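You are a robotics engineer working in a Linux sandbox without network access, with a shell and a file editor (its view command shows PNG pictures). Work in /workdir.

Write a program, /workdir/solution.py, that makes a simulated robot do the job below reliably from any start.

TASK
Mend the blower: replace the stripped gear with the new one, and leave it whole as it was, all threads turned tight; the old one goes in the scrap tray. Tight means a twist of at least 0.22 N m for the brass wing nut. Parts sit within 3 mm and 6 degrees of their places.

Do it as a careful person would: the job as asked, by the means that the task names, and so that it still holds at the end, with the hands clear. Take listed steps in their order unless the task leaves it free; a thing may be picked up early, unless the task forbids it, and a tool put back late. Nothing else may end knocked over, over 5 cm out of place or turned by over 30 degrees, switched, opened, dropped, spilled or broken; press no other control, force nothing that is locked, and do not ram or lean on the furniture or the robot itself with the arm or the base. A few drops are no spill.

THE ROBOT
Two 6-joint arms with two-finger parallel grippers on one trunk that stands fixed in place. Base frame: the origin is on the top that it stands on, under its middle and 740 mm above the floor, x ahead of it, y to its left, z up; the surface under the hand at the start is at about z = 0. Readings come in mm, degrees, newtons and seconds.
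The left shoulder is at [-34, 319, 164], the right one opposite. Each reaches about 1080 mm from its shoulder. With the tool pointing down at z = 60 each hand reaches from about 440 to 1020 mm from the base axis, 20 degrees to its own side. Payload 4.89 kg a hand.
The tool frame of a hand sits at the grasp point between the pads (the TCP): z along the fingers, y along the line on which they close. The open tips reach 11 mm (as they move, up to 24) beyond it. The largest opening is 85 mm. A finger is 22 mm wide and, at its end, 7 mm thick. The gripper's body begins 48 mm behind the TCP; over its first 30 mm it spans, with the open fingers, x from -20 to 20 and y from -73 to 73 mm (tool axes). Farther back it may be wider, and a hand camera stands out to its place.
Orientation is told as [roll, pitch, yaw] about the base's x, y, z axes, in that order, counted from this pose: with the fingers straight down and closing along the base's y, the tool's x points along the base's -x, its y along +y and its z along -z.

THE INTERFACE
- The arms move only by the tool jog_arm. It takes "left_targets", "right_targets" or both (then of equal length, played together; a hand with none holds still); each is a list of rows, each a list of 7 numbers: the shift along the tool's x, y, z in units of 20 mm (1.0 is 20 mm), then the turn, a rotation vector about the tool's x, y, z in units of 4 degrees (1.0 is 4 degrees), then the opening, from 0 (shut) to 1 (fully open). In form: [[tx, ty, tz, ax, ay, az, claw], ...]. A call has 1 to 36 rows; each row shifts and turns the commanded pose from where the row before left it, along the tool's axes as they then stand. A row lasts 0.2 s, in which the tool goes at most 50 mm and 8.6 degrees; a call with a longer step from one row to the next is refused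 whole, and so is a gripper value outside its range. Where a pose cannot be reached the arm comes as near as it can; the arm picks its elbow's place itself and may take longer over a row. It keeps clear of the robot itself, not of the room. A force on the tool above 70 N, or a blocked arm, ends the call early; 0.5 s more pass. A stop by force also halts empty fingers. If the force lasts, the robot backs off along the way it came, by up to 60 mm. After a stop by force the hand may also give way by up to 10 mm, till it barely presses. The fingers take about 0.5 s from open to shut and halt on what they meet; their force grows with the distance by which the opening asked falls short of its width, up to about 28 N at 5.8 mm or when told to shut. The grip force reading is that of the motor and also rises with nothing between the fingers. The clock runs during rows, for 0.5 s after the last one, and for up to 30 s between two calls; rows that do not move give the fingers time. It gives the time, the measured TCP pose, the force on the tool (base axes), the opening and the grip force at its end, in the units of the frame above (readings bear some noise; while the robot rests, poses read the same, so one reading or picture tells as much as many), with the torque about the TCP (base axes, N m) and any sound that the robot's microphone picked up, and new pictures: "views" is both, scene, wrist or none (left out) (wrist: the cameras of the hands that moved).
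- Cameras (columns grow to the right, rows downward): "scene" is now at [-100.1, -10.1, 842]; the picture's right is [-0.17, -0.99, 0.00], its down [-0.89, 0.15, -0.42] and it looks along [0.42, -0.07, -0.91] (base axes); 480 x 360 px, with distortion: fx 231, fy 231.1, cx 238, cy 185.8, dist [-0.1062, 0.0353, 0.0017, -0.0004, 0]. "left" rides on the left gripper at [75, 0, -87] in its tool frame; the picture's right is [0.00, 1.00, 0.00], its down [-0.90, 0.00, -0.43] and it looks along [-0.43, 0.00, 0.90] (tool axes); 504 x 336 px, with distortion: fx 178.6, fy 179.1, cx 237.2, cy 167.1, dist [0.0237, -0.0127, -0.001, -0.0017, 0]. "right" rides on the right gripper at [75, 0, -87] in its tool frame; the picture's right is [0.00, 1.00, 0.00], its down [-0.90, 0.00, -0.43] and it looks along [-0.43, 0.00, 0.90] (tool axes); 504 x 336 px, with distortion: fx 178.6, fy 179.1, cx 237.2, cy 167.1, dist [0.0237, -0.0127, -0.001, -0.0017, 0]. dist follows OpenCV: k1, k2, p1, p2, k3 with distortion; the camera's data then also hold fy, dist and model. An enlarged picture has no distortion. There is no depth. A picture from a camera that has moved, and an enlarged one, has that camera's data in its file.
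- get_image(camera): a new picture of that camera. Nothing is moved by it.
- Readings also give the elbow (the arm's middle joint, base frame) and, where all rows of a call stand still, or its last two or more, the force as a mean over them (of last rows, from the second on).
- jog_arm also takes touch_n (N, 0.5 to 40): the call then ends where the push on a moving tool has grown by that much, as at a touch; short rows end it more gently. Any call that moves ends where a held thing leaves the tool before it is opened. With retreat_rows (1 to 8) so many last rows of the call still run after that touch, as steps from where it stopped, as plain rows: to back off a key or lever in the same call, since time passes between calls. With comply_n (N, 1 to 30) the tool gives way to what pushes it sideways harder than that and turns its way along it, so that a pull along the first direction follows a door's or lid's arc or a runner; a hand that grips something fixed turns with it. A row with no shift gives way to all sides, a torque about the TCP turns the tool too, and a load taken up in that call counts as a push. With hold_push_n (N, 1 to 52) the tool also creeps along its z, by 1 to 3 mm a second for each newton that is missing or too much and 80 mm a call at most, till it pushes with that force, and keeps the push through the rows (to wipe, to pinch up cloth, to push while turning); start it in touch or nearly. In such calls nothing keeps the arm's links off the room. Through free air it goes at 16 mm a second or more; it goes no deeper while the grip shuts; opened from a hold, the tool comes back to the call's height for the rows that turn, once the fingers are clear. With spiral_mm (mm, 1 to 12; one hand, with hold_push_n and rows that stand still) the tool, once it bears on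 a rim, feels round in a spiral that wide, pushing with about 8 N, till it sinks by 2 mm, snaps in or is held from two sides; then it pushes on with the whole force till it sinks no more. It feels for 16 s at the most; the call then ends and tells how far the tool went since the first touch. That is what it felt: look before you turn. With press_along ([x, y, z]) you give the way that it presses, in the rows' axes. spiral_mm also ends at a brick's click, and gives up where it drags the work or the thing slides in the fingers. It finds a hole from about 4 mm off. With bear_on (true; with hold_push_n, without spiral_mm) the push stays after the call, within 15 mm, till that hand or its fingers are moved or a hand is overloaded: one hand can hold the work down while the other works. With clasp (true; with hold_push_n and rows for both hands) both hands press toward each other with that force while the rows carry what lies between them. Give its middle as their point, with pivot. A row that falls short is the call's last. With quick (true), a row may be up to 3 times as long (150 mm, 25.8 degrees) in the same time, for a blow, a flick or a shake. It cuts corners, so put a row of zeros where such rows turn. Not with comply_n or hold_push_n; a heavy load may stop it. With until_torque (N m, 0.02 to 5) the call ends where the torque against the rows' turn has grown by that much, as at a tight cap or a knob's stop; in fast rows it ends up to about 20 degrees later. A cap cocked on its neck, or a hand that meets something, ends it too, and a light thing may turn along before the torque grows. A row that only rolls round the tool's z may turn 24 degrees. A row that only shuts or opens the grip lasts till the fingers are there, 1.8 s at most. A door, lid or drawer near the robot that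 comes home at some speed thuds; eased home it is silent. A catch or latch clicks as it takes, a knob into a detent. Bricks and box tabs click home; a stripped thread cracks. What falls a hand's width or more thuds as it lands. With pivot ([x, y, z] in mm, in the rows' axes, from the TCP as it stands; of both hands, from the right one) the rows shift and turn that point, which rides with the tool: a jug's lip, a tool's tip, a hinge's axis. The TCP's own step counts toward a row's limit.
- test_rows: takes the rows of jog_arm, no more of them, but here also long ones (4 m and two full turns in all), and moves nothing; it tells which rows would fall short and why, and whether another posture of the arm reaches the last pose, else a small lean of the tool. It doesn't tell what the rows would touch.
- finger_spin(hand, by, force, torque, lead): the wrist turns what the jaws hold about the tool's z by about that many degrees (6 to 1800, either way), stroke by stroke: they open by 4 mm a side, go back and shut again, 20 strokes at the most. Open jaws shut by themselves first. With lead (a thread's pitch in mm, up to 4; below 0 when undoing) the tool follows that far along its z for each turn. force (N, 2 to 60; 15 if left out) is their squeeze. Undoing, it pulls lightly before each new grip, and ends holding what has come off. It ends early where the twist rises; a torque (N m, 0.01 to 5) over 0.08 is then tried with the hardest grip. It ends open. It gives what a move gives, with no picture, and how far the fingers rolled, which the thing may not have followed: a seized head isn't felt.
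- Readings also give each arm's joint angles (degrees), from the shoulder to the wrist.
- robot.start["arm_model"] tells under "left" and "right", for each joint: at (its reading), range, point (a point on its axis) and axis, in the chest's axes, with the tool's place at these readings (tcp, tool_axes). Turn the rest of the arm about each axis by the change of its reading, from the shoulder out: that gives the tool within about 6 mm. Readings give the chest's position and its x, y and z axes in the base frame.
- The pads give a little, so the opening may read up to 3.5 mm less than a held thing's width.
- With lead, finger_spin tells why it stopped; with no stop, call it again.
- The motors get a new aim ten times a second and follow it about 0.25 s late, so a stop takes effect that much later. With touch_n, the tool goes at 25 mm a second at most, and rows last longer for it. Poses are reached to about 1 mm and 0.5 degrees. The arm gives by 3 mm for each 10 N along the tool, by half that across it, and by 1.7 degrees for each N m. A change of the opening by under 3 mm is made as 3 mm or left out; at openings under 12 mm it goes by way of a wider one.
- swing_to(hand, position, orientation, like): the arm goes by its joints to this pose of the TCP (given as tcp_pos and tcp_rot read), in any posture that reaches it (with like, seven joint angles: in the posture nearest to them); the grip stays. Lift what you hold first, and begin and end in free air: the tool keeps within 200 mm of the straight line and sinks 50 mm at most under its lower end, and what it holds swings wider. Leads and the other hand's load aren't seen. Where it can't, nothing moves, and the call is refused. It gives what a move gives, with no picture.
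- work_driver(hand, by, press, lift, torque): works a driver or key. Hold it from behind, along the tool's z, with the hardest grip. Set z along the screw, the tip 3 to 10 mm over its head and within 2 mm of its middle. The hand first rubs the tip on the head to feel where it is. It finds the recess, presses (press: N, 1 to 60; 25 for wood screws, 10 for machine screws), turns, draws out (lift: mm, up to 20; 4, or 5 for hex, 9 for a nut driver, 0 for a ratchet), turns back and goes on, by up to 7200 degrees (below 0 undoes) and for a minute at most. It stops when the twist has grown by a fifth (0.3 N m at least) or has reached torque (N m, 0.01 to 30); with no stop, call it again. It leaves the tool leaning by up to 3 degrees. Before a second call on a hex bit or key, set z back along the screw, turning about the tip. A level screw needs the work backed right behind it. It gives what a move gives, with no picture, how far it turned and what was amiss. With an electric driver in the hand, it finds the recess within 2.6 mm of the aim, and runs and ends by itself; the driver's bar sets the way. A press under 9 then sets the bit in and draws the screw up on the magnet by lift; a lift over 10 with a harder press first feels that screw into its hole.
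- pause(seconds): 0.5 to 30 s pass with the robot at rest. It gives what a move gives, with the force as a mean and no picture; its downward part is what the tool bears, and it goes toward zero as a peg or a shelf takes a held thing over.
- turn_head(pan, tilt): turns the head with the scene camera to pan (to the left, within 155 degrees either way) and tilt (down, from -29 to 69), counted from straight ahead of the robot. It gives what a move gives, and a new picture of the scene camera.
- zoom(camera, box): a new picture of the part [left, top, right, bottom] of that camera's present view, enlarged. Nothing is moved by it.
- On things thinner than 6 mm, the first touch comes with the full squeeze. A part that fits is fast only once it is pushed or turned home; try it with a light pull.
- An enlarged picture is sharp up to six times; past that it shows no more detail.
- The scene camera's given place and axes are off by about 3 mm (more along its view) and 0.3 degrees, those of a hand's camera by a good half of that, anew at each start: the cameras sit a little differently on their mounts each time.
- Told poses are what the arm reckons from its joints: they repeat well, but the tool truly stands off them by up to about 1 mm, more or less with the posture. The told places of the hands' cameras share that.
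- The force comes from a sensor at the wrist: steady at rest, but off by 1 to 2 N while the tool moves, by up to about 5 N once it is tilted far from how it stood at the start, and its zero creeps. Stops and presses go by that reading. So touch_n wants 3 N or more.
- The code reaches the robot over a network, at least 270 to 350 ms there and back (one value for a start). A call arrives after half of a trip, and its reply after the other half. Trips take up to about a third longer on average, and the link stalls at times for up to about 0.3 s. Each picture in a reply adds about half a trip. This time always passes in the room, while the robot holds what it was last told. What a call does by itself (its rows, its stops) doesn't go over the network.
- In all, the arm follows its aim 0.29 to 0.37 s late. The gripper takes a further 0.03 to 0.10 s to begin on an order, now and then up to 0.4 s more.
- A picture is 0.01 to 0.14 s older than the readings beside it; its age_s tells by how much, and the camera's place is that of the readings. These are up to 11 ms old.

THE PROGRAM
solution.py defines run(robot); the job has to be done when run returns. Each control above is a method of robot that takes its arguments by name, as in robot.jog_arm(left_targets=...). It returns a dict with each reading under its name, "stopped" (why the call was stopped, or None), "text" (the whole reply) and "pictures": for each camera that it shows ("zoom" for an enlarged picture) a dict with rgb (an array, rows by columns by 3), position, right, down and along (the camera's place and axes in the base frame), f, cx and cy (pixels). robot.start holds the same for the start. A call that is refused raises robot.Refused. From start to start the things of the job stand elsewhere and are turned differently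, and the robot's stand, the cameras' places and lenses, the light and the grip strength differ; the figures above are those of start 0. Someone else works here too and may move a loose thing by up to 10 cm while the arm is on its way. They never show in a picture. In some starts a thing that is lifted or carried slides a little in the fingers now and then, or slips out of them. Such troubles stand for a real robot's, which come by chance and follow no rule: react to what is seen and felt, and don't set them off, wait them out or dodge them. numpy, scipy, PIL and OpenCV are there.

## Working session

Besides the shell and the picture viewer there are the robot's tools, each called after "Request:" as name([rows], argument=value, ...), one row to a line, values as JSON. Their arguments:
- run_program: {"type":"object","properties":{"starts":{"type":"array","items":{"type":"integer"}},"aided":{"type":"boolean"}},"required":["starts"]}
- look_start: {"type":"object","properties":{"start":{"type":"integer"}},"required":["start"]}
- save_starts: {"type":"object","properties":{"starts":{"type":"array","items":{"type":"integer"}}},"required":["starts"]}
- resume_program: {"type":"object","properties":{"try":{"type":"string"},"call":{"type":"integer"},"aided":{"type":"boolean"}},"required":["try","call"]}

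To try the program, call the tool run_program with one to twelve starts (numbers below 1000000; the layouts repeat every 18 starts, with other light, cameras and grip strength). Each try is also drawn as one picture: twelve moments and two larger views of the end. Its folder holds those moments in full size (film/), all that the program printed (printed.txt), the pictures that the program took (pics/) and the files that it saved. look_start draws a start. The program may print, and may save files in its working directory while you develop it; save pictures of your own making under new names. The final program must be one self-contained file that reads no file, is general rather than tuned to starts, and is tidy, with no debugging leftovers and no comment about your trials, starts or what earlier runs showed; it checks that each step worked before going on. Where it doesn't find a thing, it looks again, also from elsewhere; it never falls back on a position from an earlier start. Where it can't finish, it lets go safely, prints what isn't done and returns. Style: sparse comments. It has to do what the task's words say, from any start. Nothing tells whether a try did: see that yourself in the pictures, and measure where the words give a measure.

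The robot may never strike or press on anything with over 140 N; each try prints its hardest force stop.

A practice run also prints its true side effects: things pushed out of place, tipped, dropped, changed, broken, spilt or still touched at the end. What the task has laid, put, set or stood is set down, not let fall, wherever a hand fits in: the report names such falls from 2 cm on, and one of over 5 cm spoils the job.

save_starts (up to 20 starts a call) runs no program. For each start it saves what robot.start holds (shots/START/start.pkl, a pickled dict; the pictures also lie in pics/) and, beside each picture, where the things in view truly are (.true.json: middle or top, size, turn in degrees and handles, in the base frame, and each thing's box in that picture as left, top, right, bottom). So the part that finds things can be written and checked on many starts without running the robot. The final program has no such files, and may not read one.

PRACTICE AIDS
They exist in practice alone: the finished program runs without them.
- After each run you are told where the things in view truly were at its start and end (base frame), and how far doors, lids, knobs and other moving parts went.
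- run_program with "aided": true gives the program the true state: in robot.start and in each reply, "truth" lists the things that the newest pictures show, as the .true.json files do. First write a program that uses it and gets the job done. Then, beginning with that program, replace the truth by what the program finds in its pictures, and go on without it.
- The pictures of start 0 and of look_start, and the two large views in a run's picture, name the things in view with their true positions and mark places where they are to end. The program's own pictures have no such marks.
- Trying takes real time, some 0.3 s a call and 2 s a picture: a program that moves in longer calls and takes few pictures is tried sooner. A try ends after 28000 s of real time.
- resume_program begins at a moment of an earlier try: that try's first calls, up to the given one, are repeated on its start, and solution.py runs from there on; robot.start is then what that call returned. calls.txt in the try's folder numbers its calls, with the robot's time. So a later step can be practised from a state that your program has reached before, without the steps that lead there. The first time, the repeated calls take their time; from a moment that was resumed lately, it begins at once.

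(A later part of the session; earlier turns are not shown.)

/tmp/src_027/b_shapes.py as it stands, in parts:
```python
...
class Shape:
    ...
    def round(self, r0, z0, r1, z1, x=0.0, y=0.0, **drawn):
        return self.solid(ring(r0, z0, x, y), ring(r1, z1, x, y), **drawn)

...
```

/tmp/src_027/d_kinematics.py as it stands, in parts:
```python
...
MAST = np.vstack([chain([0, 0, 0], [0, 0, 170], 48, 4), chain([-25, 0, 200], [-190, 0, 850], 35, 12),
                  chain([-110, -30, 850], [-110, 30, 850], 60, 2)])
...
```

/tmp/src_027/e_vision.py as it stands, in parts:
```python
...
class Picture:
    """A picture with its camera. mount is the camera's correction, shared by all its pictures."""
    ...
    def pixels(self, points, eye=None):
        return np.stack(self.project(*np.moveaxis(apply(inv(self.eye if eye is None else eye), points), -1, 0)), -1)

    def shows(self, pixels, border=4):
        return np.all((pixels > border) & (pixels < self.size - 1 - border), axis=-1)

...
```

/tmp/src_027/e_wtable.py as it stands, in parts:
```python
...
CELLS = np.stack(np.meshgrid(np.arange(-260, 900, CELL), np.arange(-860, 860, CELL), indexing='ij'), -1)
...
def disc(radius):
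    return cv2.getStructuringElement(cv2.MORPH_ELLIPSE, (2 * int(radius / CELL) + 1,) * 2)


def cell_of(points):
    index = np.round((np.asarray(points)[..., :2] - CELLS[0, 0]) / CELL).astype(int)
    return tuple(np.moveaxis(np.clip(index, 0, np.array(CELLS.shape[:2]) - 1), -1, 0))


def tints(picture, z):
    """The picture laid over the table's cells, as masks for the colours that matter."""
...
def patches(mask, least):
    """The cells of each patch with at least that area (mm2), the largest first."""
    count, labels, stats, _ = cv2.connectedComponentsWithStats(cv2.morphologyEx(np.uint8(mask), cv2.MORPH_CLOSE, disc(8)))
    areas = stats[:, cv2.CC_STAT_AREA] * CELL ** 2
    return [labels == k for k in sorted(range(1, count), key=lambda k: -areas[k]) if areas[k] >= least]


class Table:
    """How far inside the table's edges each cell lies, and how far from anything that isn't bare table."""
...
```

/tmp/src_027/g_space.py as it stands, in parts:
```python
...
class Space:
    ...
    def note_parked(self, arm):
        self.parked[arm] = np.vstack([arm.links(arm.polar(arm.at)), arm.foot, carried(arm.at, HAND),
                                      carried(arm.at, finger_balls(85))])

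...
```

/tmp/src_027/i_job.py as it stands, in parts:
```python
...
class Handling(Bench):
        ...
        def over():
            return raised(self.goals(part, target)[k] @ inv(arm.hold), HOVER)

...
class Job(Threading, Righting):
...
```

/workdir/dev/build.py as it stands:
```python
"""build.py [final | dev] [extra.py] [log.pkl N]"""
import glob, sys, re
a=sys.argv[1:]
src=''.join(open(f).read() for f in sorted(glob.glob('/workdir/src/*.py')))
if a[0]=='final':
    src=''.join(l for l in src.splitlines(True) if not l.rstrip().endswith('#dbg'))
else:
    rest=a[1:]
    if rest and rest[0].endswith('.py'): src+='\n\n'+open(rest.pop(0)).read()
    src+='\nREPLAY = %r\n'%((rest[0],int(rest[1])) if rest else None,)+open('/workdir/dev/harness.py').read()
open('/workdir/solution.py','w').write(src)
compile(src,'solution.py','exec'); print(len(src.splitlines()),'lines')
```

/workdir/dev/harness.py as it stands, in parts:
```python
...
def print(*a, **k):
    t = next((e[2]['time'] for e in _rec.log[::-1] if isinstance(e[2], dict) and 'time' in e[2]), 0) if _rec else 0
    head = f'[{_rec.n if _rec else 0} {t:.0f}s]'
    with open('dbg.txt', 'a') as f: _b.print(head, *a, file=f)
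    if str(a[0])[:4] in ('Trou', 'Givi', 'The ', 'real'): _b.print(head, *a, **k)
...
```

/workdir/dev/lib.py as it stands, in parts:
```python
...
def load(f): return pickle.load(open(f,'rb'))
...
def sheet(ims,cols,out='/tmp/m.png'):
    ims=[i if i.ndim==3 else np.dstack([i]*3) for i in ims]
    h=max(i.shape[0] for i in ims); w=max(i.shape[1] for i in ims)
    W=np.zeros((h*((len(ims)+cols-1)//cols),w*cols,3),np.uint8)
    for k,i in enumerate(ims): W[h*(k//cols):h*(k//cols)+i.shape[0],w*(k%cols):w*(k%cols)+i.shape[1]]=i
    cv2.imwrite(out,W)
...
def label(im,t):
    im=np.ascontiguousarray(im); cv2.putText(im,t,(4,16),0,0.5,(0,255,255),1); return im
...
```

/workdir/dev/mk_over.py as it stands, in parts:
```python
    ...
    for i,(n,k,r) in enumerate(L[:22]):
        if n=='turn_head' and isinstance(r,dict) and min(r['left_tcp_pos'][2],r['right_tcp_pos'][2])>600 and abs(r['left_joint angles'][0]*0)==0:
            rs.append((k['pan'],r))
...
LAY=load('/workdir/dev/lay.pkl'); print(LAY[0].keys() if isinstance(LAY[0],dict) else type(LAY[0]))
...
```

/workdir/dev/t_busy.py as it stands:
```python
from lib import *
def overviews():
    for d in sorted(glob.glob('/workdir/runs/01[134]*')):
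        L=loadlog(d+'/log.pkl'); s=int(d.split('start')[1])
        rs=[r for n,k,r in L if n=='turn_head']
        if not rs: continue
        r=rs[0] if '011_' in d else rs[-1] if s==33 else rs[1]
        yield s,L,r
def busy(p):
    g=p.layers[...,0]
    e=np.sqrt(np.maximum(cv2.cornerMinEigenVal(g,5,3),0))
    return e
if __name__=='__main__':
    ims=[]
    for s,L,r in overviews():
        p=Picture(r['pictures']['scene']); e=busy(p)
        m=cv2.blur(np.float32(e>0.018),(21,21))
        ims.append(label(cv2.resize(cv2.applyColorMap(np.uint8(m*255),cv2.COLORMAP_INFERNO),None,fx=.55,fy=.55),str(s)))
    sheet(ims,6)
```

```bash
cd /workdir; python dev/build.py final; f=runs/036_start329/dbg.txt; grep -v "leaflet \[" $f | head -8 | cut -c1-150; sed -n '/\[14[5-9] /,/\[24[0-9] /p' $f | grep -v "ranks" | cut -c1-150 | head -60
```

```text
2059 lines
[4 6s] find blower None [202. 123.] 104 -> [211. 109.] -67 0.47
[5 6s]   go left [ 36. 255. 685.] [ 45. 100. 763.  -0.   0.  -0.] 2 685
[7 12s]   go right [  36. -254.  685.] [ 45. 100. 763.  -0.   0.  -0.] 2 685
[11 20s]   go left [315. 145. 290.] [ 26. 350. 368.  -0.   0.  -0.] 2 685
[14 25s] find scrap tray left [315. 145.] 128 -> [309. 226.] 114 0.08
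[15 25s]   go left [ 36. 255. 685.] [ 45. 100. 763.  -0.   0.  -0.] 2 685
[18 33s] find scrap tray None [280.  40.] 128 -> [165.  15.] -5 0.16
[19 33s] find scrap tray None [ 280. -140.] 128 -> [285. -51.] 108 0.08
[145 358s]   gripped stripped gear 24.0 [-3.1 -1.3  0.6] [0.02 0.01 0.01] [-0.1   0.26 -0.08 -0.13 -0.16  0.47]
[148 363s]   held stripped gear [-0.11  0.76 -0.34  0.09  0.58 -0.05] 0.32 0 0 0 24.0
[149 363s]   go right [-72. -83. 128.] [ 92. 307. 204.  -3.  -8.  22.] 6 560
[152 375s]   held stripped gear [ 0.1  -0.03  0.01 -0.05 -0.67  0.08] 0.34 0 0 0 24.0
[153 375s]   sight scrap tray [ -7.26  24.12  -0.04  -0.01  -0.   -10.09] 0.18
[153 375s] Trouble: the scrap tray is not where it was.
[155 381s]   go right [ -93. -133.  290.] [ 94. 296. 368.  -0.   0.  -0.] 2 290
[158 384s] find scrap tray right [-93. -83.] 128 -> [-109. -153.] 96 0.33
[159 384s]   go right [-106. -151.  128.] [  90.  278.  204.    8.    2. -105.] 2 290
[161 390s]   held stripped gear [-0.19  0.17  0.26  0.24 -0.08 -0.21] 0.38 0 0 0 24.0
[162 390s]   sight scrap tray [  7.57 -23.9   -0.15   0.08  -0.01 -10.53] 0.21
[164 401s]   in tray -3.1
[167 405s]   sight scrap tray [-1.39  2.56  0.02 -0.01  0.   -2.03] 0.03
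[167 405s] Trouble: the scrap tray is not where it was.
[170 411s]   go right [ -86. -143.  290.] [ 92. 283. 368.  -0.   0.  -0.] 2 290
[173 415s] find scrap tray right [ -86. -143.] 128 -> [ -55. -148.] 2 0.26
[174 415s]   go right [  36. -254.  685.] [ 45. 100. 763.  -0.   0.  -0.] 2 685
[177 423s]   go left [313. 141. 290.] [ 27. 352. 368.  -0.   0.  -0.] 2 684
[180 428s] find scrap tray left [313. 141.] 128 -> [307. 229.] 114 0.08
[181 428s]   go left [ 36. 255. 685.] [ 45. 100. 763.  -0.   0.  -0.] 2 685
[184 436s] find scrap tray None [280.  40.] 128 -> [312. -49.] 122 0.13
[185 436s] find scrap tray None [ 280. -140.] 128 -> [311. -43.] 119 0.2
[186 436s] find scrap tray None [460.  40.] 128 -> [418. -50.] 174 0.08
[187 436s] find scrap tray None [100.  40.] 128 -> [27. 83.] -1 0.27
[188 436s] find scrap tray None [ 460. -140.] 128 -> [ 350. -113.] 119 0.28
[189 436s] find scrap tray None [280. 220.] 128 -> [185. 233.] 23 0.18
[190 436s] find scrap tray None [ 100. -140.] 128 -> [ 54. -76.] 4 0.2
[191 436s] find scrap tray None [460. 220.] 128 -> [590. 221.] 175 0.14
[192 436s] find scrap tray None [100. 220.] 128 -> [185. 233.] 23 0.2
[193 436s] find scrap tray None [ 280. -320.] 128 -> [ 304. -192.] 30 0.36
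[193 436s] choose stripped gear scrap tray None
[193 436s] choose stripped gear None ('right', 160, 0, 37)
[193 436s] choose stripped gear None ('right', 160, 0, 37)
[194 436s]   go right [ -87. -143.  124.] [ 93. 282. 202.  -0.  -0. -72.] 2 686
[196 458s]   sight stripped gear [ 0.54  0.47 -0.71 -0.29  0.15  0.01] 0.31
[200 466s]   sight stripped gear [ 0.08 -0.07  0.15  0.03  0.02  0.04] 0.29
[205 475s]   gripped stripped gear 22.5 [-0.3  0.4  0.7] [-0.04 -0.05 -0.02] [ 0.25  0.47  0.22 -0.02  0.05 -0.41]
[207 477s]   held stripped gear [-0.62  0.82 -1.15  0.29 -0.58 -1.8 ] 0.35 0 0 0 22.5
[208 477s]   go right [599. -21. 122.] [ 25. 659. 201.   0.   0.  17.] 4 430
[211 491s]   held stripped gear [-0.82 -0.    0.75 -0.02  0.76  0.03] 0.3 7 5 0 22.5
[213 501s]   laid stripped gear 0.2
[216 505s]   sight stripped gear [-0.72  0.47  0.07 -0.    0.01  0.17] 0.2
[216 505s] choose stripped gear scrap tray None
[216 505s] choose stripped gear None ('right', 180, 0, 13)
[217 505s]   go right [601. -20. 124.] [ 25. 659. 202.   0.  -0.  -5.] 2 124
[219 520s]   sight stripped gear [-0.01 -0.24 -0.01 -0.    0.01 -0.08] 0.21
[223 528s]   sight stripped gear [ 0.32 -0.09  0.19  0.01  0.03 -0.12] 0.25
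[226 534s]   gripped stripped gear 24.0 [-0.2  0.7  0.2] [-0.05 -0.02  0.  ] [ 0.32  0.45 -0.57 -0.1  -0.16  0.27]
[228 537s]   held stripped gear [ 0.16  0.7   0.25 -0.06 -0.58 -0.65] 0.3 0 5 0 24.0
[228 537s] Trouble: the scrap tray is out of reach.
[230 542s]   go right [600. -21. 123.] [ 25. 658. 201.  -0.   0.  -5.] 2 210
[232 552s]   laid stripped gear 1.5
[235 555s]   go right [600. -20. 290.] [ 25. 658. 368.  -0.   0.  -0.] 2 290
[239 558s]   go right [603. -18. 133.] [ 25. 662. 211.  -0.   0. -80.] 2 290
[242 569s]   go right [603. -18. 133.] [ 25. 662. 211.  -0.   0.  80.] 4 180
```

```bash
cd /workdir; cat src/e_vision.py src/e_wtable.py
```

```text
# ---------------------------------------------------------------- finding shapes in pictures

class Picture:
    """A picture with its camera. mount is the camera's correction, shared by all its pictures."""

    def __init__(self, data, mount=np.zeros(6), screen=None):
        self.rgb, self.mount, self.screen = data['rgb'], mount, screen
        self.told = frame(*data['position'])
        self.told[:3, :3] = Rotation.from_matrix(np.c_[data['right'], data['down'], data['along']]).as_matrix()
        self.focal = float(data['f']), float(data.get('fy', data['f']))
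        self.centre = float(data['cx']), float(data['cy'])
        self.lens = [float(k) for k in data.get('dist', [])]
        self.size = np.array(self.rgb.shape[1::-1])
        log = np.log(self.rgb.astype(np.float32) + 15)
        layers = [log.mean(2), 1.5 * (log[..., 0] - log[..., 1]), 1.2 * (log[..., 2] - log[..., 1])]
        self.layers = cv2.GaussianBlur(np.dstack(layers), (0, 0), 0.9)

    @property
    def eye(self):
        return nudged(self.told, self.mount)

    def project(self, x, y, z):
        """Column and row of points in the camera's frame."""
        z = np.maximum(z, 1)
        x, y = x / z, y / z
        if any(self.lens):
            k1, k2, p1, p2 = self.lens[:4]
            x, y = np.clip(x, -2, 2), np.clip(y, -2, 2)
            r2 = x * x + y * y
            radial = 1 + k1 * r2 + k2 * r2 * r2
            x, y = (x * radial + 2 * p1 * x * y + p2 * (r2 + 2 * x * x),
                    y * radial + 2 * p2 * x * y + p1 * (r2 + 2 * y * y))
        return x * self.focal[0] + self.centre[0], y * self.focal[1] + self.centre[1]

    def pixels(self, points, eye=None):
        return np.stack(self.project(*np.moveaxis(apply(inv(self.eye if eye is None else eye), points), -1, 0)), -1)

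    def shows(self, pixels, border=4):
        return np.all((pixels > border) & (pixels < self.size - 1 - border), axis=-1)

    def scale(self, point):
        """Pixels to a millimetre there."""
        return self.focal[0] / max(apply(inv(self.eye), point)[2], 1.0)

    def trace(self, shape, pose, count, screened=True):
        """Points (in the shape's frame) on the edges in sight, with their pixels and the edges' normals."""
        eye = self.eye[:3, 3]
        points, along = shape.seen_from(apply(inv(pose), eye), count)
        pixels = self.pixels(apply(pose, points))
        tangent = unit(self.pixels(apply(pose, points + 0.1 * along)) - pixels)
        keep = np.ones(len(points), bool)
        if screened:
            keep = self.shows(pixels)
            if self.screen is not None:
                keep &= ~self.screen.hides(apply(pose, points), eye, grown=1.2)
        return points[keep], pixels[keep], tangent[keep] @ [[0, -1], [1, 0]]

    def crossings(self, pixels, normals, reach):
        """Where edges lie along the normals, and how plain they are (0 to 1)."""
        steps = np.arange(-reach - 2, reach + 3)
        line = pixels[:, None] + normals[:, None] * steps[None, :, None]
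        profile = 0
        for aside in (-2, 0, 2):
            at = (line + aside * (normals @ [[0, 1], [-1, 0]])[:, None]).astype(np.float32)
            profile = profile + cv2.remap(self.layers, at, None, cv2.INTER_LINEAR, borderMode=cv2.BORDER_REPLICATE)
        slope = np.linalg.norm(profile[:, 2:] - profile[:, :-2], axis=2) / 6
        a, b, c = slope[:, :-2], slope[:, 1:-1], slope[:, 2:]
        peak = (b > a) & (b >= c)
        return steps[2:-2] + peak * 0.5 * (a - c) / np.minimum(a - 2 * b + c, -1e-9), peak * plainness(b)

    def edge_maps(self, spread):
        """For each of eight directions, how much nearer an edge is than in the surroundings."""
        dx, dy = (cv2.Sobel(self.layers, cv2.CV_32F, *order, ksize=3) / 8 for order in ((1, 0), (0, 1)))
        xx, yy, xy = (dx * dx).sum(2), (dy * dy).sum(2), (dx * dy).sum(2)
        angle, slope = 0.5 * np.arctan2(2 * xy, xx - yy), np.sqrt(xx + yy)
        u, v = np.meshgrid(*(np.arange(n, dtype=np.float32) for n in self.size))
        edge = plainness(slope)
        for side in (-1, 1):
            edge *= slope >= cv2.remap(slope, u + side * np.cos(angle), v + side * np.sin(angle), cv2.INTER_LINEAR)
        maps = []
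        for k in range(8):
            one = (edge * np.cos(angle - k * np.pi / 8) ** 12).astype(np.float32)
            near = np.minimum(cv2.GaussianBlur(one, (0, 0), spread) * 2.5 * spread, 1)
            maps.append(near - 0.7 * cv2.GaussianBlur(near, (0, 0), 3 * spread + 4))
        maps = np.array(maps)
        maps[:, [0, -1]] = 0
        return maps


def plainness(slope):
    return slope ** 2 / (slope ** 2 + 0.015 ** 2) * np.minimum(1, (slope / 0.06) ** 0.3)


def evidence(picture, shape, pose):
    """The share of the shape's edges that the picture shows at this pose, beyond what chance gives."""
    _, pixels, normals = picture.trace(shape, pose, 400)
    if len(pixels) < 40:
        return 0.0
    slack = max(1.0, 0.3 * picture.scale(apply(pose, shape.corners.mean(0))))
    offsets, weights = picture.crossings(pixels, normals, int(9 * slack))
    hits = [(weights * np.exp(-0.5 * (offsets / slack - k) ** 2)).max(1).mean() for k in (0, -7, -4, 4, 7)]
    return float(hits[0] - np.mean(hits[1:]))


def fit(views, pose, doubt, start=2.0, about=np.eye(4), mount_doubt=None):
    """Lay the shapes' edges onto those in the pictures; views are pairs of a picture and a shape.

    doubt: how far (3 mm, 3 degrees) the pose may be off, along the axes of about (in the shape's frame).
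    start: how far (mm) the edges may be off at first. With mount_doubt the camera's mount is found too.
    """
    spread = np.r_[doubt, mount_doubt if mount_doubt is not None else []]
    mount, first = views[0][0].mount, views[0][0].mount.copy()
    prior, x = np.diag(1 / spread ** 2), np.zeros(len(spread))

    def placed(values):
        return nudged(pose @ about, values[:6]) @ inv(about)

    def project(picture, points, values):
        eye = nudged(picture.told, first + values[6:]) if mount_doubt is not None else None
        return picture.pixels(apply(placed(values), points), eye)

    scale = np.mean([p.scale(apply(pose, s.corners.mean(0))) for p, s in views])
    last = max(1.1, 0.22 * scale)
    for slack in np.r_[np.geomspace(np.clip(start * scale, 2 * last, 14), last, 7), last]:
        slopes, offsets, weights = [], [], []
        for picture, shape in views:
            points, pixels, normals = picture.trace(shape, placed(x), 450)
            if len(points) < 10:
                continue
            moved = [project(picture, points, x + 0.01 * e) - pixels for e in np.eye(len(x))]
            slopes.append(np.sum(np.array(moved) * normals, 2).T / 0.01)
            offset, weight = picture.crossings(pixels, normals, int(3 * slack) + 1)
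            offsets.append(offset)
            weights.append(weight)
        if not slopes:
            break
        J, offsets, weights = np.vstack(slopes), np.vstack(offsets), np.vstack(weights)
        step = np.zeros(len(x))
        for _ in range(6):
            share = weights * np.exp(-0.5 * ((offsets - (J @ step)[:, None]) / slack) ** 2)
            total = share.sum(1)
            aim = (share * offsets).sum(1) / np.maximum(total, 1e-9)
            JW = J.T * (total / (total + 0.15) * np.minimum(share.max(1) + 0.2, 1)) / (4 * slack ** 2)
            step = np.linalg.solve(JW @ J + prior, JW @ aim - prior @ x)
        x = x + step
        if mount_doubt is not None:
            mount[:] = first + x[6:]
    return placed(x)


ON_TABLE = np.array([8, 8, 0.3, 0.1, 0.1, 10])


def grid(centre, reach, step):
    axis = np.arange(-int(reach / step), int(reach / step) + 1) * step
    spots = np.stack(np.meshgrid(axis, axis), -1).reshape(-1, 2)
    return spots[np.linalg.norm(spots, axis=1) <= reach + 1e-6] + np.asarray(centre)[:2]


def matches(picture, maps, shape, attitude, shifts):
    """How well the shape's edges lie on those of the maps, for each shift of it."""
    centre = shifts.mean(0)
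    points, _, normals = picture.trace(shape, frame(*centre) @ attitude, 120, screened=False)
    if not len(points):
        return np.zeros(len(shifts))
    seen = inv(picture.eye)
    local = np.float32(apply(seen @ attitude, points).T)[:, None] + np.float32(seen[:3, :3] @ shifts.T)[..., None]
    u, v = picture.project(*local)
    turn = np.round(np.arctan2(normals[:, 1], normals[:, 0]) / np.pi * 8) % 8
    height = maps.shape[1]
    row = np.clip(v, 0, height - 1) + np.float32(turn * height)
    return cv2.remap(maps.reshape(8 * height, -1), u, row, cv2.INTER_NEAREST).mean(1)


def search(pictures, shape, spots, step, yaws, rest=np.eye(4), tries=4):
    """The pose on the table that the pictures bear out best, and its evidence."""
    middle = np.r_[spots.mean(0), apply(rest, shape.corners)[:, 2].mean()]
    shifts = np.c_[spots, np.zeros(len(spots))]
    patch = np.unique(np.round((spots - middle[:2]) / 90), axis=0, return_inverse=True)[1].ravel()
    scores = np.zeros((len(yaws), len(spots)))
    for picture in pictures:
        maps = picture.edge_maps(max(1.2, 0.6 * step * picture.scale(middle)))
        for (i, yaw), k in itertools.product(enumerate(yaws), range(patch.max() + 1)):
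            scores[i, patch == k] += matches(picture, maps, shape, frame(yaw=yaw) @ rest, shifts[patch == k])
    found = []
    for _ in range(tries):
        i, k = np.unravel_index(scores.argmax(), scores.shape)
        pose = fit([(picture, shape) for picture in pictures], frame(*spots[k], 0, yaws[i]) @ rest, ON_TABLE, 0.7 * step,
                   about=inv(rest))
        found.append((pose, np.mean([evidence(picture, shape, pose) for picture in pictures])))
        alike = np.abs(wrap(np.asarray(yaws) - yaws[i])) < 15
        scores[np.ix_(alike, np.linalg.norm(spots - spots[k], axis=1) < 2.5 * step)] = -2
    return max(found, key=lambda one: one[1])


def search_freely(pictures, shape, turns, shifts, step):
    """Likely poses, with their evidence, of a shape that may be turned in any of those ways."""
    maps = [picture.edge_maps(max(1.2, 0.6 * step * picture.scale(shifts.mean(0)))) for picture in pictures]
    leads = []
    for attitude in turns:
        above = shifts[shifts[:, 2] + apply(attitude, shape.corners)[:, 2].min() > -2 * step]
        if len(above):
            scores = sum(matches(picture, one, shape, attitude, above) for picture, one in zip(pictures, maps))
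            leads.append((scores.max(), frame(*above[scores.argmax()]) @ attitude))
    views, about = [(picture, shape) for picture in pictures], frame(*shape.corners.mean(0))
    for _, pose in sorted(leads, key=lambda lead: -lead[0])[:24]:
        for start in (step, step / 2):
            pose = fit(views, pose, [5, 5, 5, 10, 10, 10], start, about)
        yield pose, np.mean([evidence(picture, shape, pose) for picture in pictures])


# ---------------------------------------------------------------- the table

CELL = 4.0
CELLS = np.stack(np.meshgrid(np.arange(-260, 900, CELL), np.arange(-860, 860, CELL), indexing='ij'), -1)
MIDDLE = (np.abs(CELLS[..., 0] - 250) < 180) & (np.abs(CELLS[..., 1]) < 480)


def disc(radius):
    return cv2.getStructuringElement(cv2.MORPH_ELLIPSE, (2 * int(radius / CELL) + 1,) * 2)


def cell_of(points):
    index = np.round((np.asarray(points)[..., :2] - CELLS[0, 0]) / CELL).astype(int)
    return tuple(np.moveaxis(np.clip(index, 0, np.array(CELLS.shape[:2]) - 1), -1, 0))


def tints(picture, z):
    """The picture laid over the table's cells, as masks for the colours that matter."""
    pixels = picture.pixels(np.dstack([CELLS, np.full(CELLS.shape[:2], z)]))
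    rgb = cv2.remap(cv2.GaussianBlur(picture.rgb.astype(np.float32), (0, 0), 0.7), pixels.astype(np.float32), None,
                    cv2.INTER_LINEAR)
    seen = picture.shows(pixels, 1)
    red, green, blue = np.log(cv2.GaussianBlur(rgb, (0, 0), 0.8) + 3).transpose(2, 0, 1)
    # Sun and shade change the warmth of a colour, but hardly its leaning to green.
    warmth, greenness = red - blue, green - 0.52 * red - 0.48 * blue
    usual = seen & MIDDLE if np.sum(seen & MIDDLE) > 500 else seen
    shade = np.percentile(warmth[usual], 25)
    greenness -= np.median(greenness[usual])
    warmer, bluer, redder = (layer - cv2.GaussianBlur(layer, (0, 0), 10) for layer in (warmth, blue, red - green))
    glare = (rgb.max(2) > 240) & (green - blue > 0.02)
    return {'seen': seen,
            'table': seen & ((cv2.GaussianBlur(greenness, (0, 0), 1.3) > -0.02) & (warmth > -0.2) | glare),
            'green': seen & (greenness > 0.012) & (red - green < shade / 2 - 0.11) & (warmth > -0.22),
            'red': seen & (greenness < -0.18) & (warmth > 0.2),
            'brown': seen & (greenness > -0.13) & (warmer > 0.07) & (redder > 0.05) & (bluer < -0.02),
            'gold': seen & (greenness > -0.07) & (warmth > shade + 0.1) & (warmer > 0.12) & (bluer < -0.08)}


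def patches(mask, least):
    """The cells of each patch with at least that area (mm2), the largest first."""
    count, labels, stats, _ = cv2.connectedComponentsWithStats(cv2.morphologyEx(np.uint8(mask), cv2.MORPH_CLOSE, disc(8)))
    areas = stats[:, cv2.CC_STAT_AREA] * CELL ** 2
    return [labels == k for k in sorted(range(1, count), key=lambda k: -areas[k]) if areas[k] >= least]


class Table:
    """How far inside the table's edges each cell lies, and how far from anything that isn't bare table."""

    def __init__(self, picture, balls):
        masks = tints(picture, 0)
        top = patches(cv2.morphologyEx(np.uint8(masks['table'] | masks['red']), cv2.MORPH_OPEN, disc(26)), 0)[0]
        for hole in patches(~top, 0):
            top |= hole & (hole.sum() * CELL ** 2 < 30000)
        eye, hidden = picture.eye[:3, 3], np.uint8(~masks['seen'])
        for *centre, radius in balls[balls[:, 2] < 450]:
            grown = eye[2] / (eye[2] - centre[2])
            cv2.circle(hidden, [int(k) for k in cell_of(eye + (centre - eye) * grown)[::-1]],
                       int(radius * grown / CELL), 1, -1)
        votes = np.where(top, 1, np.where(hidden, -0.02, -0.3))[::3, ::3]
        middle, size, turn = cv2.minAreaRect(np.float32(CELLS[top]))
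        box = np.r_[middle, np.divide(size, 2), 10 * turn]
        for soft in (60, 15):
            box = minimize(lambda b: -np.sum(votes * np.tanh(self.depth(CELLS[::3, ::3], b) / soft)), box).x
        self.box = box  #dbg
        self.within = self.depth(CELLS, box)
        self.bare = np.minimum(self.within, cv2.distanceTransform(np.uint8(top), cv2.DIST_L2, 5) * CELL)

    @staticmethod
    def depth(cells, box):
        """How far inside the box (middle, half sizes, turn in tenths of a degree) the cells lie."""
        return np.min(box[2:4] - np.abs((cells - box[:2]) @ frame(yaw=box[4] / 10)[:2, :2]), axis=-1)

    def room(self, balls):
        """Beyond the table's edges, things may stand as high as the leaflet."""
        aside = self.within[cell_of(balls)] - balls[:, 3] + 20
        return float(np.maximum(aside, balls[:, 2] - balls[:, 3] - 275).min())
```

```bash
cd /workdir; f=runs/036_start329/dbg.txt; sed -n '/\[19 /,/choose crank/p' $f | cut -c1-120 | tail -12; sed -n '/\[34[0-9] /,$p' $f | grep -v "ranks\|  go " | cut -c1-130 | awk 'NR<14'; grep -B4 "did not arrive" $f | head -6 | cut -c1-150; cat dev/mk_over.py; cat > dev/t_red.py <<'E'
from lib import *
import copy
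L=load('/workdir/runs/036_start329/log.pkl')
heads=[(i,e) for i,e in enumerate(L) if e[0]=='turn_head']
out=[]
for i,e in heads[:6]:
    p=e[2]['pictures']['scene']; p['rgb']=cv2.imdecode(np.frombuffer(p['png'],np.uint8),1); v=Picture(p)
    out.append(p)
    px=v.pixels(np.array([[277,370,12.]]))[0].astype(int)
    m=tints(v,12)
    print(i,e[1],px,v.rgb[px[1]-2:px[1]+3,px[0]-2:px[0]+3].reshape(-1,3).mean(0),'red cells',m['red'].sum(),[ (CELLS[q].mean(0).round(),q.sum()*16) for q in patches(m['red'],300)[:4]])
pickle.dump([(i,e) for i,e in enumerate(L[:345])],open('/tmp/l329.pkl','wb'))
v=Picture(out[1]); m=tints(v,12)
sheet([cv2.resize(v.rgb[...,::-1],None,fx=1.3,fy=1.3),np.uint8(np.dstack([m['table']*120,m['table']*120,m['red']*255]))[::-1,::-1].copy()],2)
E
python dev/t_red.py
```

```text
[24 33s] find scrap tray None [ 100. -140.] 128 -> [ 52. -74.] -2 0.22
[25 33s] find scrap tray None [460. 220.] 128 -> [521. 111.] 103 0.07
[26 33s] find scrap tray None [100. 220.] 128 -> [187. 248.] 107 0.05
[27 33s] find scrap tray None [ 280. -320.] 128 -> [ 180. -375.] 26 0.14
[28 33s] find scrap tray None [640.  40.] 128 -> [680. -78.] 89 0.22
[29 33s] find scrap tray None [ 460. -320.] 128 -> [ 480. -288.] 163 0.1
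[30 33s] find scrap tray None [ 640. -140.] 128 -> [ 720. -232.] 80 0.0
[31 33s] find scrap tray None [ 100. -320.] 128 -> [  24. -397.] 137 0.23
[32 33s] find scrap tray None [-80.  40.] 128 -> [-54.  70.] 174 0.31
[33 33s] find scrap tray None [ -80. -140.] 128 -> [-93. -83.] 10 0.37
[35 53s] find new gear None [ 272. -350.] 35 -> [ 273. -353.] 7 0.45
[35 53s] choose crank None ('left', 0, 0, 40)
[341 873s]   sight stripped gear [ 1.37  0.6   0.05 -0.   -0.    1.67] -0.0
[341 873s] Trouble: the stripped gear is not where it was.
[347 882s] find stripped gear right [602. -20.] 128 -> [571.  40.] 9 0.12
[351 890s] find stripped gear None [  67. -497.] 35 -> [  48. -484.] 19 0.08
[352 890s] find stripped gear None [ 195. -504.] 35 -> [ 192. -514.] 11 0.06
[353 890s] find stripped gear None [ -13. -358.] 35 -> [  12. -336.] 17 0.04
[357 900s] find stripped gear left [ 489. -174.] 35 -> [ 482. -150.] 11 0.08
[358 900s] find stripped gear left [313. 141.] 128 -> [280.  61.] 4 0.05
[362 908s] find stripped gear None [  69. -494.] 35 -> [  48. -485.] 19 0.07
[363 908s] find stripped gear None [ 196. -502.] 35 -> [ 193. -516.] 11 0.06
[364 908s] find stripped gear None [ 738. -493.] 35 -> [ 750. -499.] 5 0.0
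[365 908s] find stripped gear None [280.  40.] 128 -> [355. -45.] 4 0.06
[366 908s] find stripped gear None [ 280. -140.] 128 -> [265. -91.] 13 0.05
[821 2246s]     ranks 0.02/0/0.0 0.03/90/0.0 0.04/132/0.0 0.02/180/0.0 0.01/123/0.0 0.04/87/1.0 0.04/91/1.0 0.02/120/0.4 0.05/95/0.8 0.02/119/0.2 0.02
[821 2246s] inspect stripped gear [  -6. -395.    0.] 712 -> [  -3. -405.   24.] tilt 93 0.05
[822 2246s]   go right [ 740. -500.  290.] [-18. 671. 368.  -0.   0.  -0.] 4 430
[826 2277s]   go right [ 754. -458.  133.] [-14. 682. 211.  -0.   0. -80.] 4 330
[827 2284s] Trouble: the right hand did not arrive: stopped in row 12 (right hand): the force on the tool passed its limit at 70 N (the readings are f
--
from lib import *
out=[]
for d in sorted(glob.glob('/workdir/runs/*/log.pkl')):
    run=d.split('/')[-2]
    if int(run[:3])<13: continue
    try: L=load(d)
    except Exception as e: continue
    s=int(run.split('start')[1])
    if any(o['s']==s for o in out): continue
    rs=[]
    for i,(n,k,r) in enumerate(L[:22]):
        if n=='turn_head' and isinstance(r,dict) and min(r['left_tcp_pos'][2],r['right_tcp_pos'][2])>600 and abs(r['left_joint angles'][0]*0)==0:
            rs.append((k['pan'],r))
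    if not rs: continue
    start={k:v for k,v in L[0][2].items()}
    out.append(dict(s=s,run=run,start=start,rs=rs))
pickle.dump(out,open('/workdir/dev/over.pkl','wb'))
print(len(out),[(o['s'],[p for p,_ in o['rs']]) for o in out][:200])
LAY=load('/workdir/dev/lay.pkl'); print(LAY[0].keys() if isinstance(LAY[0],dict) else type(LAY[0]))
for k in sorted(LAY):
    t=LAY[k].get('leaflet'); print(k, t and (t['centre'][:2], t['yaw']), end='; ')
3 {'pan': 0, 'tilt': 66} [152 184] [223.2  118.92 106.32] red cells 687 [(array([291., 379.]), np.int64(10992))]
9 {'pan': 0, 'tilt': 66} [152 184] [223.44 119.12 106.  ] red cells 809 [(array([284., 376.]), np.int64(12944))]
10 {'pan': 0, 'tilt': 66} [152 184] [222.8  118.48 105.48] red cells 811 [(array([284., 376.]), np.int64(12976))]
17 {'pan': 0, 'tilt': 66} [152 184] [223.12 118.76 105.52] red cells 811 [(array([284., 376.]), np.int64(12976))]
34 {'pan': 0, 'tilt': 66} [152 184] [223.08 118.52 105.52] red cells 811 [(array([284., 376.]), np.int64(12976))]
176 {'pan': 0, 'tilt': 66} [152 184] [222.56 118.6  105.48] red cells 809 [(array([284., 376.]), np.int64(12944))]
```

```bash
cd /workdir; cat > dev/t_red.py <<'E'
from lib import *
L=[e for i,e in load('/tmp/l329.pkl')]
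r=L[9][2]; p=r['pictures']['scene']; p['rgb']=cv2.imdecode(np.frombuffer(p['png'],np.uint8),1); v=Picture(p)
for e in L[:1]:
    for q in e[2]['pictures'].values():
        if 'png' in q: q['rgb']=cv2.imdecode(np.frombuffer(q['png'],np.uint8),1)
class R: Refused=Exception; start=L[0][2]
J=Job(R); J.link.readings=r
for a in J.arms: J.space.note_parked(a)
T=Table(v,np.vstack([*J.space.parked.values(),MAST])); print(T.box)
m=tints(v,0)
px=v.pixels(np.dstack([CELLS,np.zeros(CELLS.shape[:2])])).astype(np.float32)
top=cv2.remap(v.rgb,px,None,cv2.INTER_LINEAR)[...,::-1].copy()
for xy in [(450,400),(350,500),(200,450),(550,300),(450,-150),(100,100),(450,750)]: print(xy,top[cell_of(np.array(xy))][::-1])
top[np.abs(T.within)<3]=(255,0,255)
f=lambda a:cv2.resize(a[::-1,::-1].copy(),None,fx=1.4,fy=1.4)
sheet([f(top),f(np.uint8(np.dstack([m['table']*160,m['table']*160,m['red']*255])))],2)
E
python dev/t_red.py; cat dev/t_tab.py
```

```text
[ 327.21 -153.04  451.27  434.71   17.23]
(450, 400) [236 236 220]
(350, 500) [236 236 221]
(200, 450) [238 239 226]
(550, 300) [233 235 216]
(450, -150) [111 118 108]
(100, 100) [118 121 103]
(450, 750) [180 202 215]
from t_busy import *
ims=[]
for s,L,r in overviews():
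    class R:
        Refused=Exception
        start=L[0][2]
    J=Job(R); J.link.readings=r
    for a in J.arms: J.space.note_parked(a)
    p=Picture(r['pictures']['scene']); t0=time.time()
    t=Table(p,np.vstack([*J.space.parked.values(),MAST]))
    print(s,t.box.round(),round(time.time()-t0,1))
    im=np.ascontiguousarray(p.rgb[...,::-1])
    for m,col in ((t.within>0,(255,0,255)),(t.bare>30,(0,160,0))):
      for c in cv2.findContours(np.uint8(m),cv2.RETR_LIST,cv2.CHAIN_APPROX_NONE)[0]:
        P=CELLS[c[:,0,1],c[:,0,0]]; uv=p.pixels(np.c_[P,np.zeros(len(P))])
        cv2.polylines(im,[np.int32(uv)],True,col,2)
    ims.append(label(cv2.resize(im[40:340],None,fx=.66,fy=.66,interpolation=cv2.INTER_AREA),str(s)))
sheet(ims,5)
```

View /tmp/m.png

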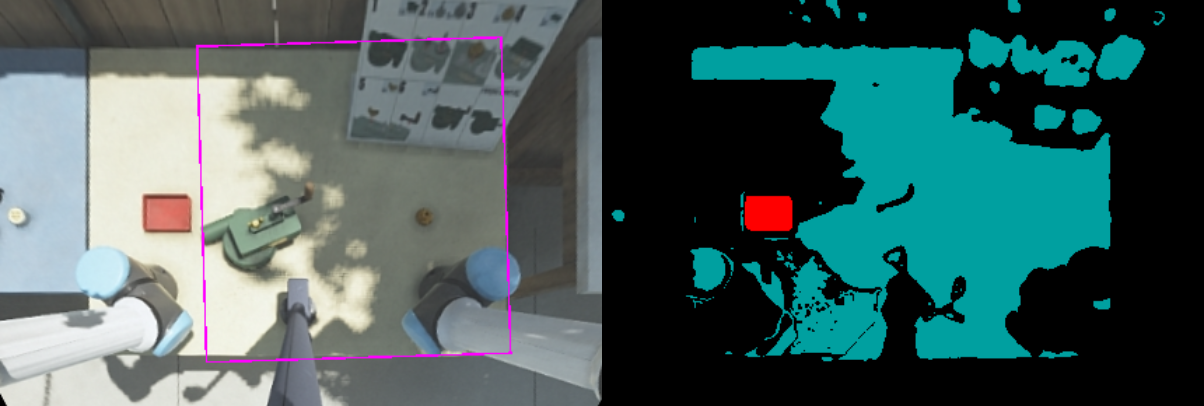

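```bash
cd /workdir/dev; sed -i 's/^print(len(out).*/print(len(out))/; /^LAY=/,$d' mk_over.py; time python mk_over.py; cat > t_tab2.py <<'E'
from lib import *
from multiprocessing import Pool
cv2.setNumThreads(1)
O=load('/workdir/dev/over.pkl'); LAY=load('/workdir/dev/lay.pkl')
def pic(p):
    if 'rgb' not in p: p['rgb']=cv2.imdecode(np.frombuffer(p['png'],np.uint8),1)
    return p
def setup(o):
    for q in o['start']['pictures'].values(): pic(q)
    class R: Refused=Exception; start=o['start']
    J=Job(R); r=[r for pan,r in o['rs'] if pan==0]; r=r[1] if len(r)>1 else r[0]; J.link.readings=r
    for a in J.arms: J.space.note_parked(a)
    return J,Picture(pic(r['pictures']['scene']))
def one(k):
    J,v=setup(O[k]); T=Table(v,np.vstack([*J.space.parked.values(),MAST]))
    return T.box,T.within>0,T.bare>0
if __name__=='__main__':
    with Pool(2) as P: R=P.map(one,range(len(O)),4)
    pickle.dump(R,open(sys.argv[1],'wb'))
    base=load('/tmp/tab_old.pkl')
    cons={l:np.mean([b[1] for o,b in zip(O,base) if o['s']%18==l],0)>0.5 for l in range(18)}
    pickle.dump(cons,open('/tmp/cons.pkl','wb'))
    rows=[]
    for o,(box,m,bare) in zip(O,R):
        c=cons[o['s']%18]
        miss=cv2.distanceTransform(np.uint8(~m),cv2.DIST_L2,5)[c].max()*4; over=cv2.distanceTransform(np.uint8(~c),cv2.DIST_L2,5)[m].max()*4
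        rows.append((o['s'],round(miss),round(over),round(bare[c].mean(),2)))
    print(len(rows),'bad',[r for r in rows if r[1]>45 or r[2]>45 or r[3]<0.55]); print(np.mean([r[1:] for r in rows],0))
E
time python t_tab2.py /tmp/tab_old.pkl
grep -h "find scrap tray" ../runs/0{19,2?,30,31,32,33,34}*/dbg.txt | awk '{print ($0 ~ /\] 128 ->/ ? "comb":"colour"), ($NF>0.32?"hi":($NF>0.19?"mid":"lo")), $6}' | sort | uniq -c
```

```text
125
125 bad [(3, 80, 4, np.float64(0.65)), (34, 8, 81, np.float64(0.74)), (65, 146, 9, np.float64(0.69)), (188, 40, 172, np.float64(0.81)), (189, 44, 60, np.float64(0.7)), (204, 0, 95, np.float64(0.84)), (211, 28, 80, np.float64(0.77)), (5, 4, 50, np.float64(0.78)), (226, 16, 49, np.float64(0.76)), (242, 105, 320, np.float64(0.86)), (259, 107, 82, np.float64(0.56)), (262, 44, 62, np.float64(0.74)), (265, 36, 112, np.float64(0.77)), (307, 254, 216, np.float64(0.62)), (270, 8, 262, np.float64(0.88)), (329, 338, 32, np.float64(0.47))]
[20.05 26.56  0.73]
     91 colour hi None
      8 colour mid None
real	0m6.300s
user	0m2.200s
sys	0m2.026s

real	0m39.702s
user	1m16.590s
sys	0m0.978s
```

```bash
cd /workdir/dev; cat > t_tab3.py <<'E'
from t_tab2 import *
R=load(sys.argv[1]); cons=load('/tmp/cons.pkl'); ims=[]
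for s in map(int,sys.argv[2:]):
    k=[o['s'] for o in O].index(s); J,v=setup(O[k]); m=tints(v,0)
    top=cv2.remap(v.rgb,v.pixels(np.dstack([CELLS,np.zeros(CELLS.shape[:2])])).astype(np.float32),None,cv2.INTER_LINEAR)[...,::-1].copy()
    edge=lambda a:cv2.morphologyEx(np.uint8(a),cv2.MORPH_GRADIENT,np.ones((3,3)))>0
    b=(top*0.4).astype(np.uint8); b[m['table']]=(0,170,170); b[edge(R[k][1])]=(255,0,255); b[edge(cons[s%18])]=(255,255,255)
    f=lambda a:cv2.resize(a[::-1,::-1].copy(),None,fx=.72,fy=.72,interpolation=cv2.INTER_AREA)
    ims+=[label(f(top),str(s)),f(b)]
sheet(ims,4)
E
python t_tab3.py /tmp/tab_old.pkl 307 242 270 188 65 259
```

```text
(no output)
```

View /tmp/m.png

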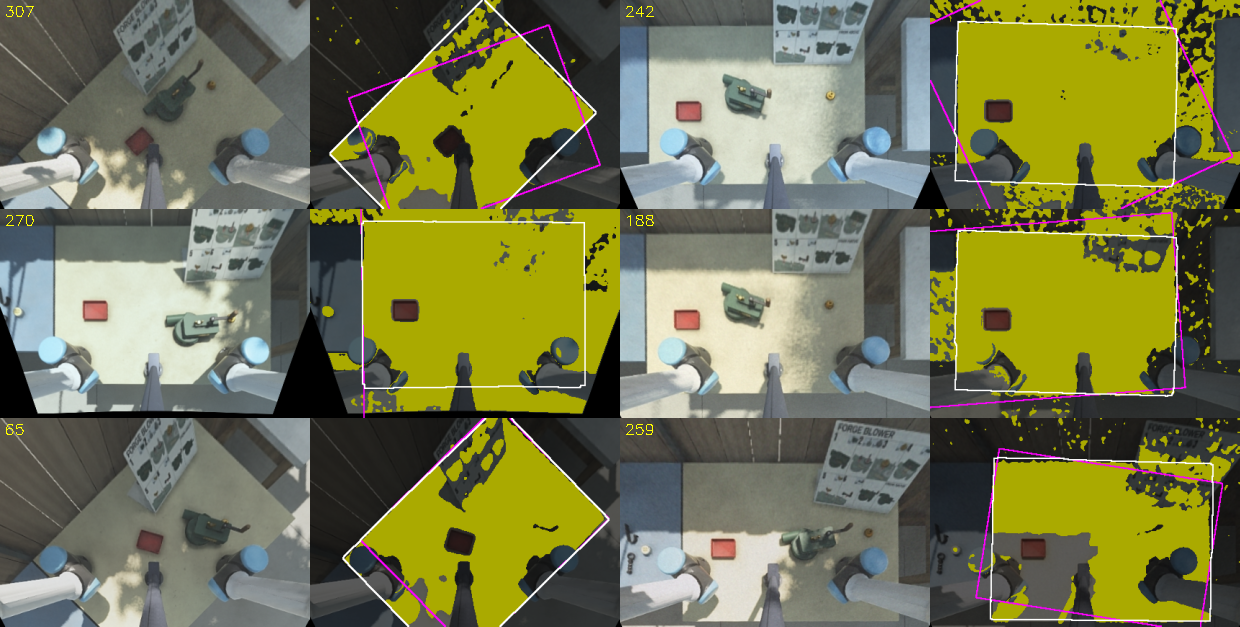

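```bash
cd /workdir/dev; cat > t_tab4.py <<'E'
from t_tab2 import *
cons=load('/tmp/cons.pkl'); R=load('/tmp/tab_old.pkl')
B=np.array([r[0] for r in R]); print('half sizes',np.median(np.sort(np.abs(B[:,2:4]),1),0))
bins=[70,100,130,160,185,205,220,230,238,245,250,256]; tab=[]; flo=[]
for o in O:
    J,v=setup(o); px=v.pixels(np.dstack([CELLS,np.zeros(CELLS.shape[:2])]))
    rgb=cv2.GaussianBlur(cv2.remap(v.rgb.astype(np.float32),px.astype(np.float32),None,cv2.INTER_LINEAR),(0,0),1.5)
    r,g,b=np.log(rgb+3).transpose(2,0,1); gr=g-.52*r-.48*b; c=cv2.erode(np.uint8(cons[o['s']%18]),disc(40))>0; c&=CELLS[...,0]>120
    G=rgb[...,1]; flat=cv2.morphologyEx(G,cv2.MORPH_GRADIENT,np.ones((5,5)))<25
    row=[np.median(gr[m]) if (m:=c&flat&(G>=a)&(G<b_)).sum()>400 else np.nan for a,b_ in zip(bins,bins[1:])]
    out=~(cv2.dilate(np.uint8(cons[o['s']%18]),disc(40))>0)&v.shows(px,1)
    row2=[np.percentile(gr[m],75) if (m:=out&flat&(G>=a)&(G<b_)).sum()>400 else np.nan for a,b_ in zip(bins,bins[1:])]
    tab.append(row); flo.append(row2)
    if o['s'] in (329,259,242,270,188,307,3): print(o['s'],np.round(np.array(row)*1000),'\n    ',np.round(np.array(row2)*1000))
tab=np.array(tab); flo=np.array(flo)
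print(bins); 
for q in (5,50,95): print('table',q,np.round(np.nanpercentile(tab,q,0)*1000))
for q in (5,50,95): print('other',q,np.round(np.nanpercentile(flo,q,0)*1000))
print(np.isfinite(tab).sum(0))
E
python t_tab4.py 2>&1 | grep -v -i "warn\|fnb"
```

```text
half sizes [447.67 609.75]
3 [ 52.  32. 114.  nan  69.  65.  nan  nan  nan  nan  nan] 
     [29. 29. 25. 29. 12. nan nan nan nan nan nan]
188 [nan 70. 70. 75. 69. 64. 57. 52. nan nan nan] 
     [44. 38. 32. 32. 49. 39. nan nan nan nan nan]
242 [-214.   72.   73.   67.   59.   53.   51.   nan   nan   nan   nan] 
     [44. 38. 36. 41. 33. nan nan nan nan nan nan]
259 [72. 65. 36. nan nan 20. 11. nan nan nan nan] 
     [ 28.  26.  36.  nan  16.  36. -10.  nan  nan  nan  nan]
307 [73. 77. nan nan nan nan nan nan nan nan nan] 
     [43. 43. 41. nan 30. 15. nan nan nan nan nan]
270 [116.  85.  62.  53.  42.  nan  63.  59.  57.  nan  nan] 
     [49. 50. 44. nan 44. 40. nan nan nan nan nan]
329 [ 66.  69.  39. 152.  nan  nan  46.  35.  31.  nan  nan] 
     [35. 35. 32. 27. 26. 26. 20.  7. nan nan nan]
[70, 100, 130, 160, 185, 205, 220, 230, 238, 245, 250, 256]
table 5 [35. 35. 19. 27. 39. 30. 31. 30. 30. 33. nan]
table 50 [65. 60. 56. 67. 60. 53. 49. 43. 32. 33. nan]
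table 95 [101.  81.  86.  93.  77.  71.  64.  60.  63.  33.  nan]
other 5 [13.  9.  6.  2.  1. -1. -5.  7. -3. 14. nan]
other 50 [30. 29. 28. 26. 24. 15. 20. 17. 20. 14. nan]
other 95 [ 47.  47.  55.  58.  68.  74. 102.  71.  29.  14.  nan]
[124 125  94  62  63  54  28  16   8   1   0]
```

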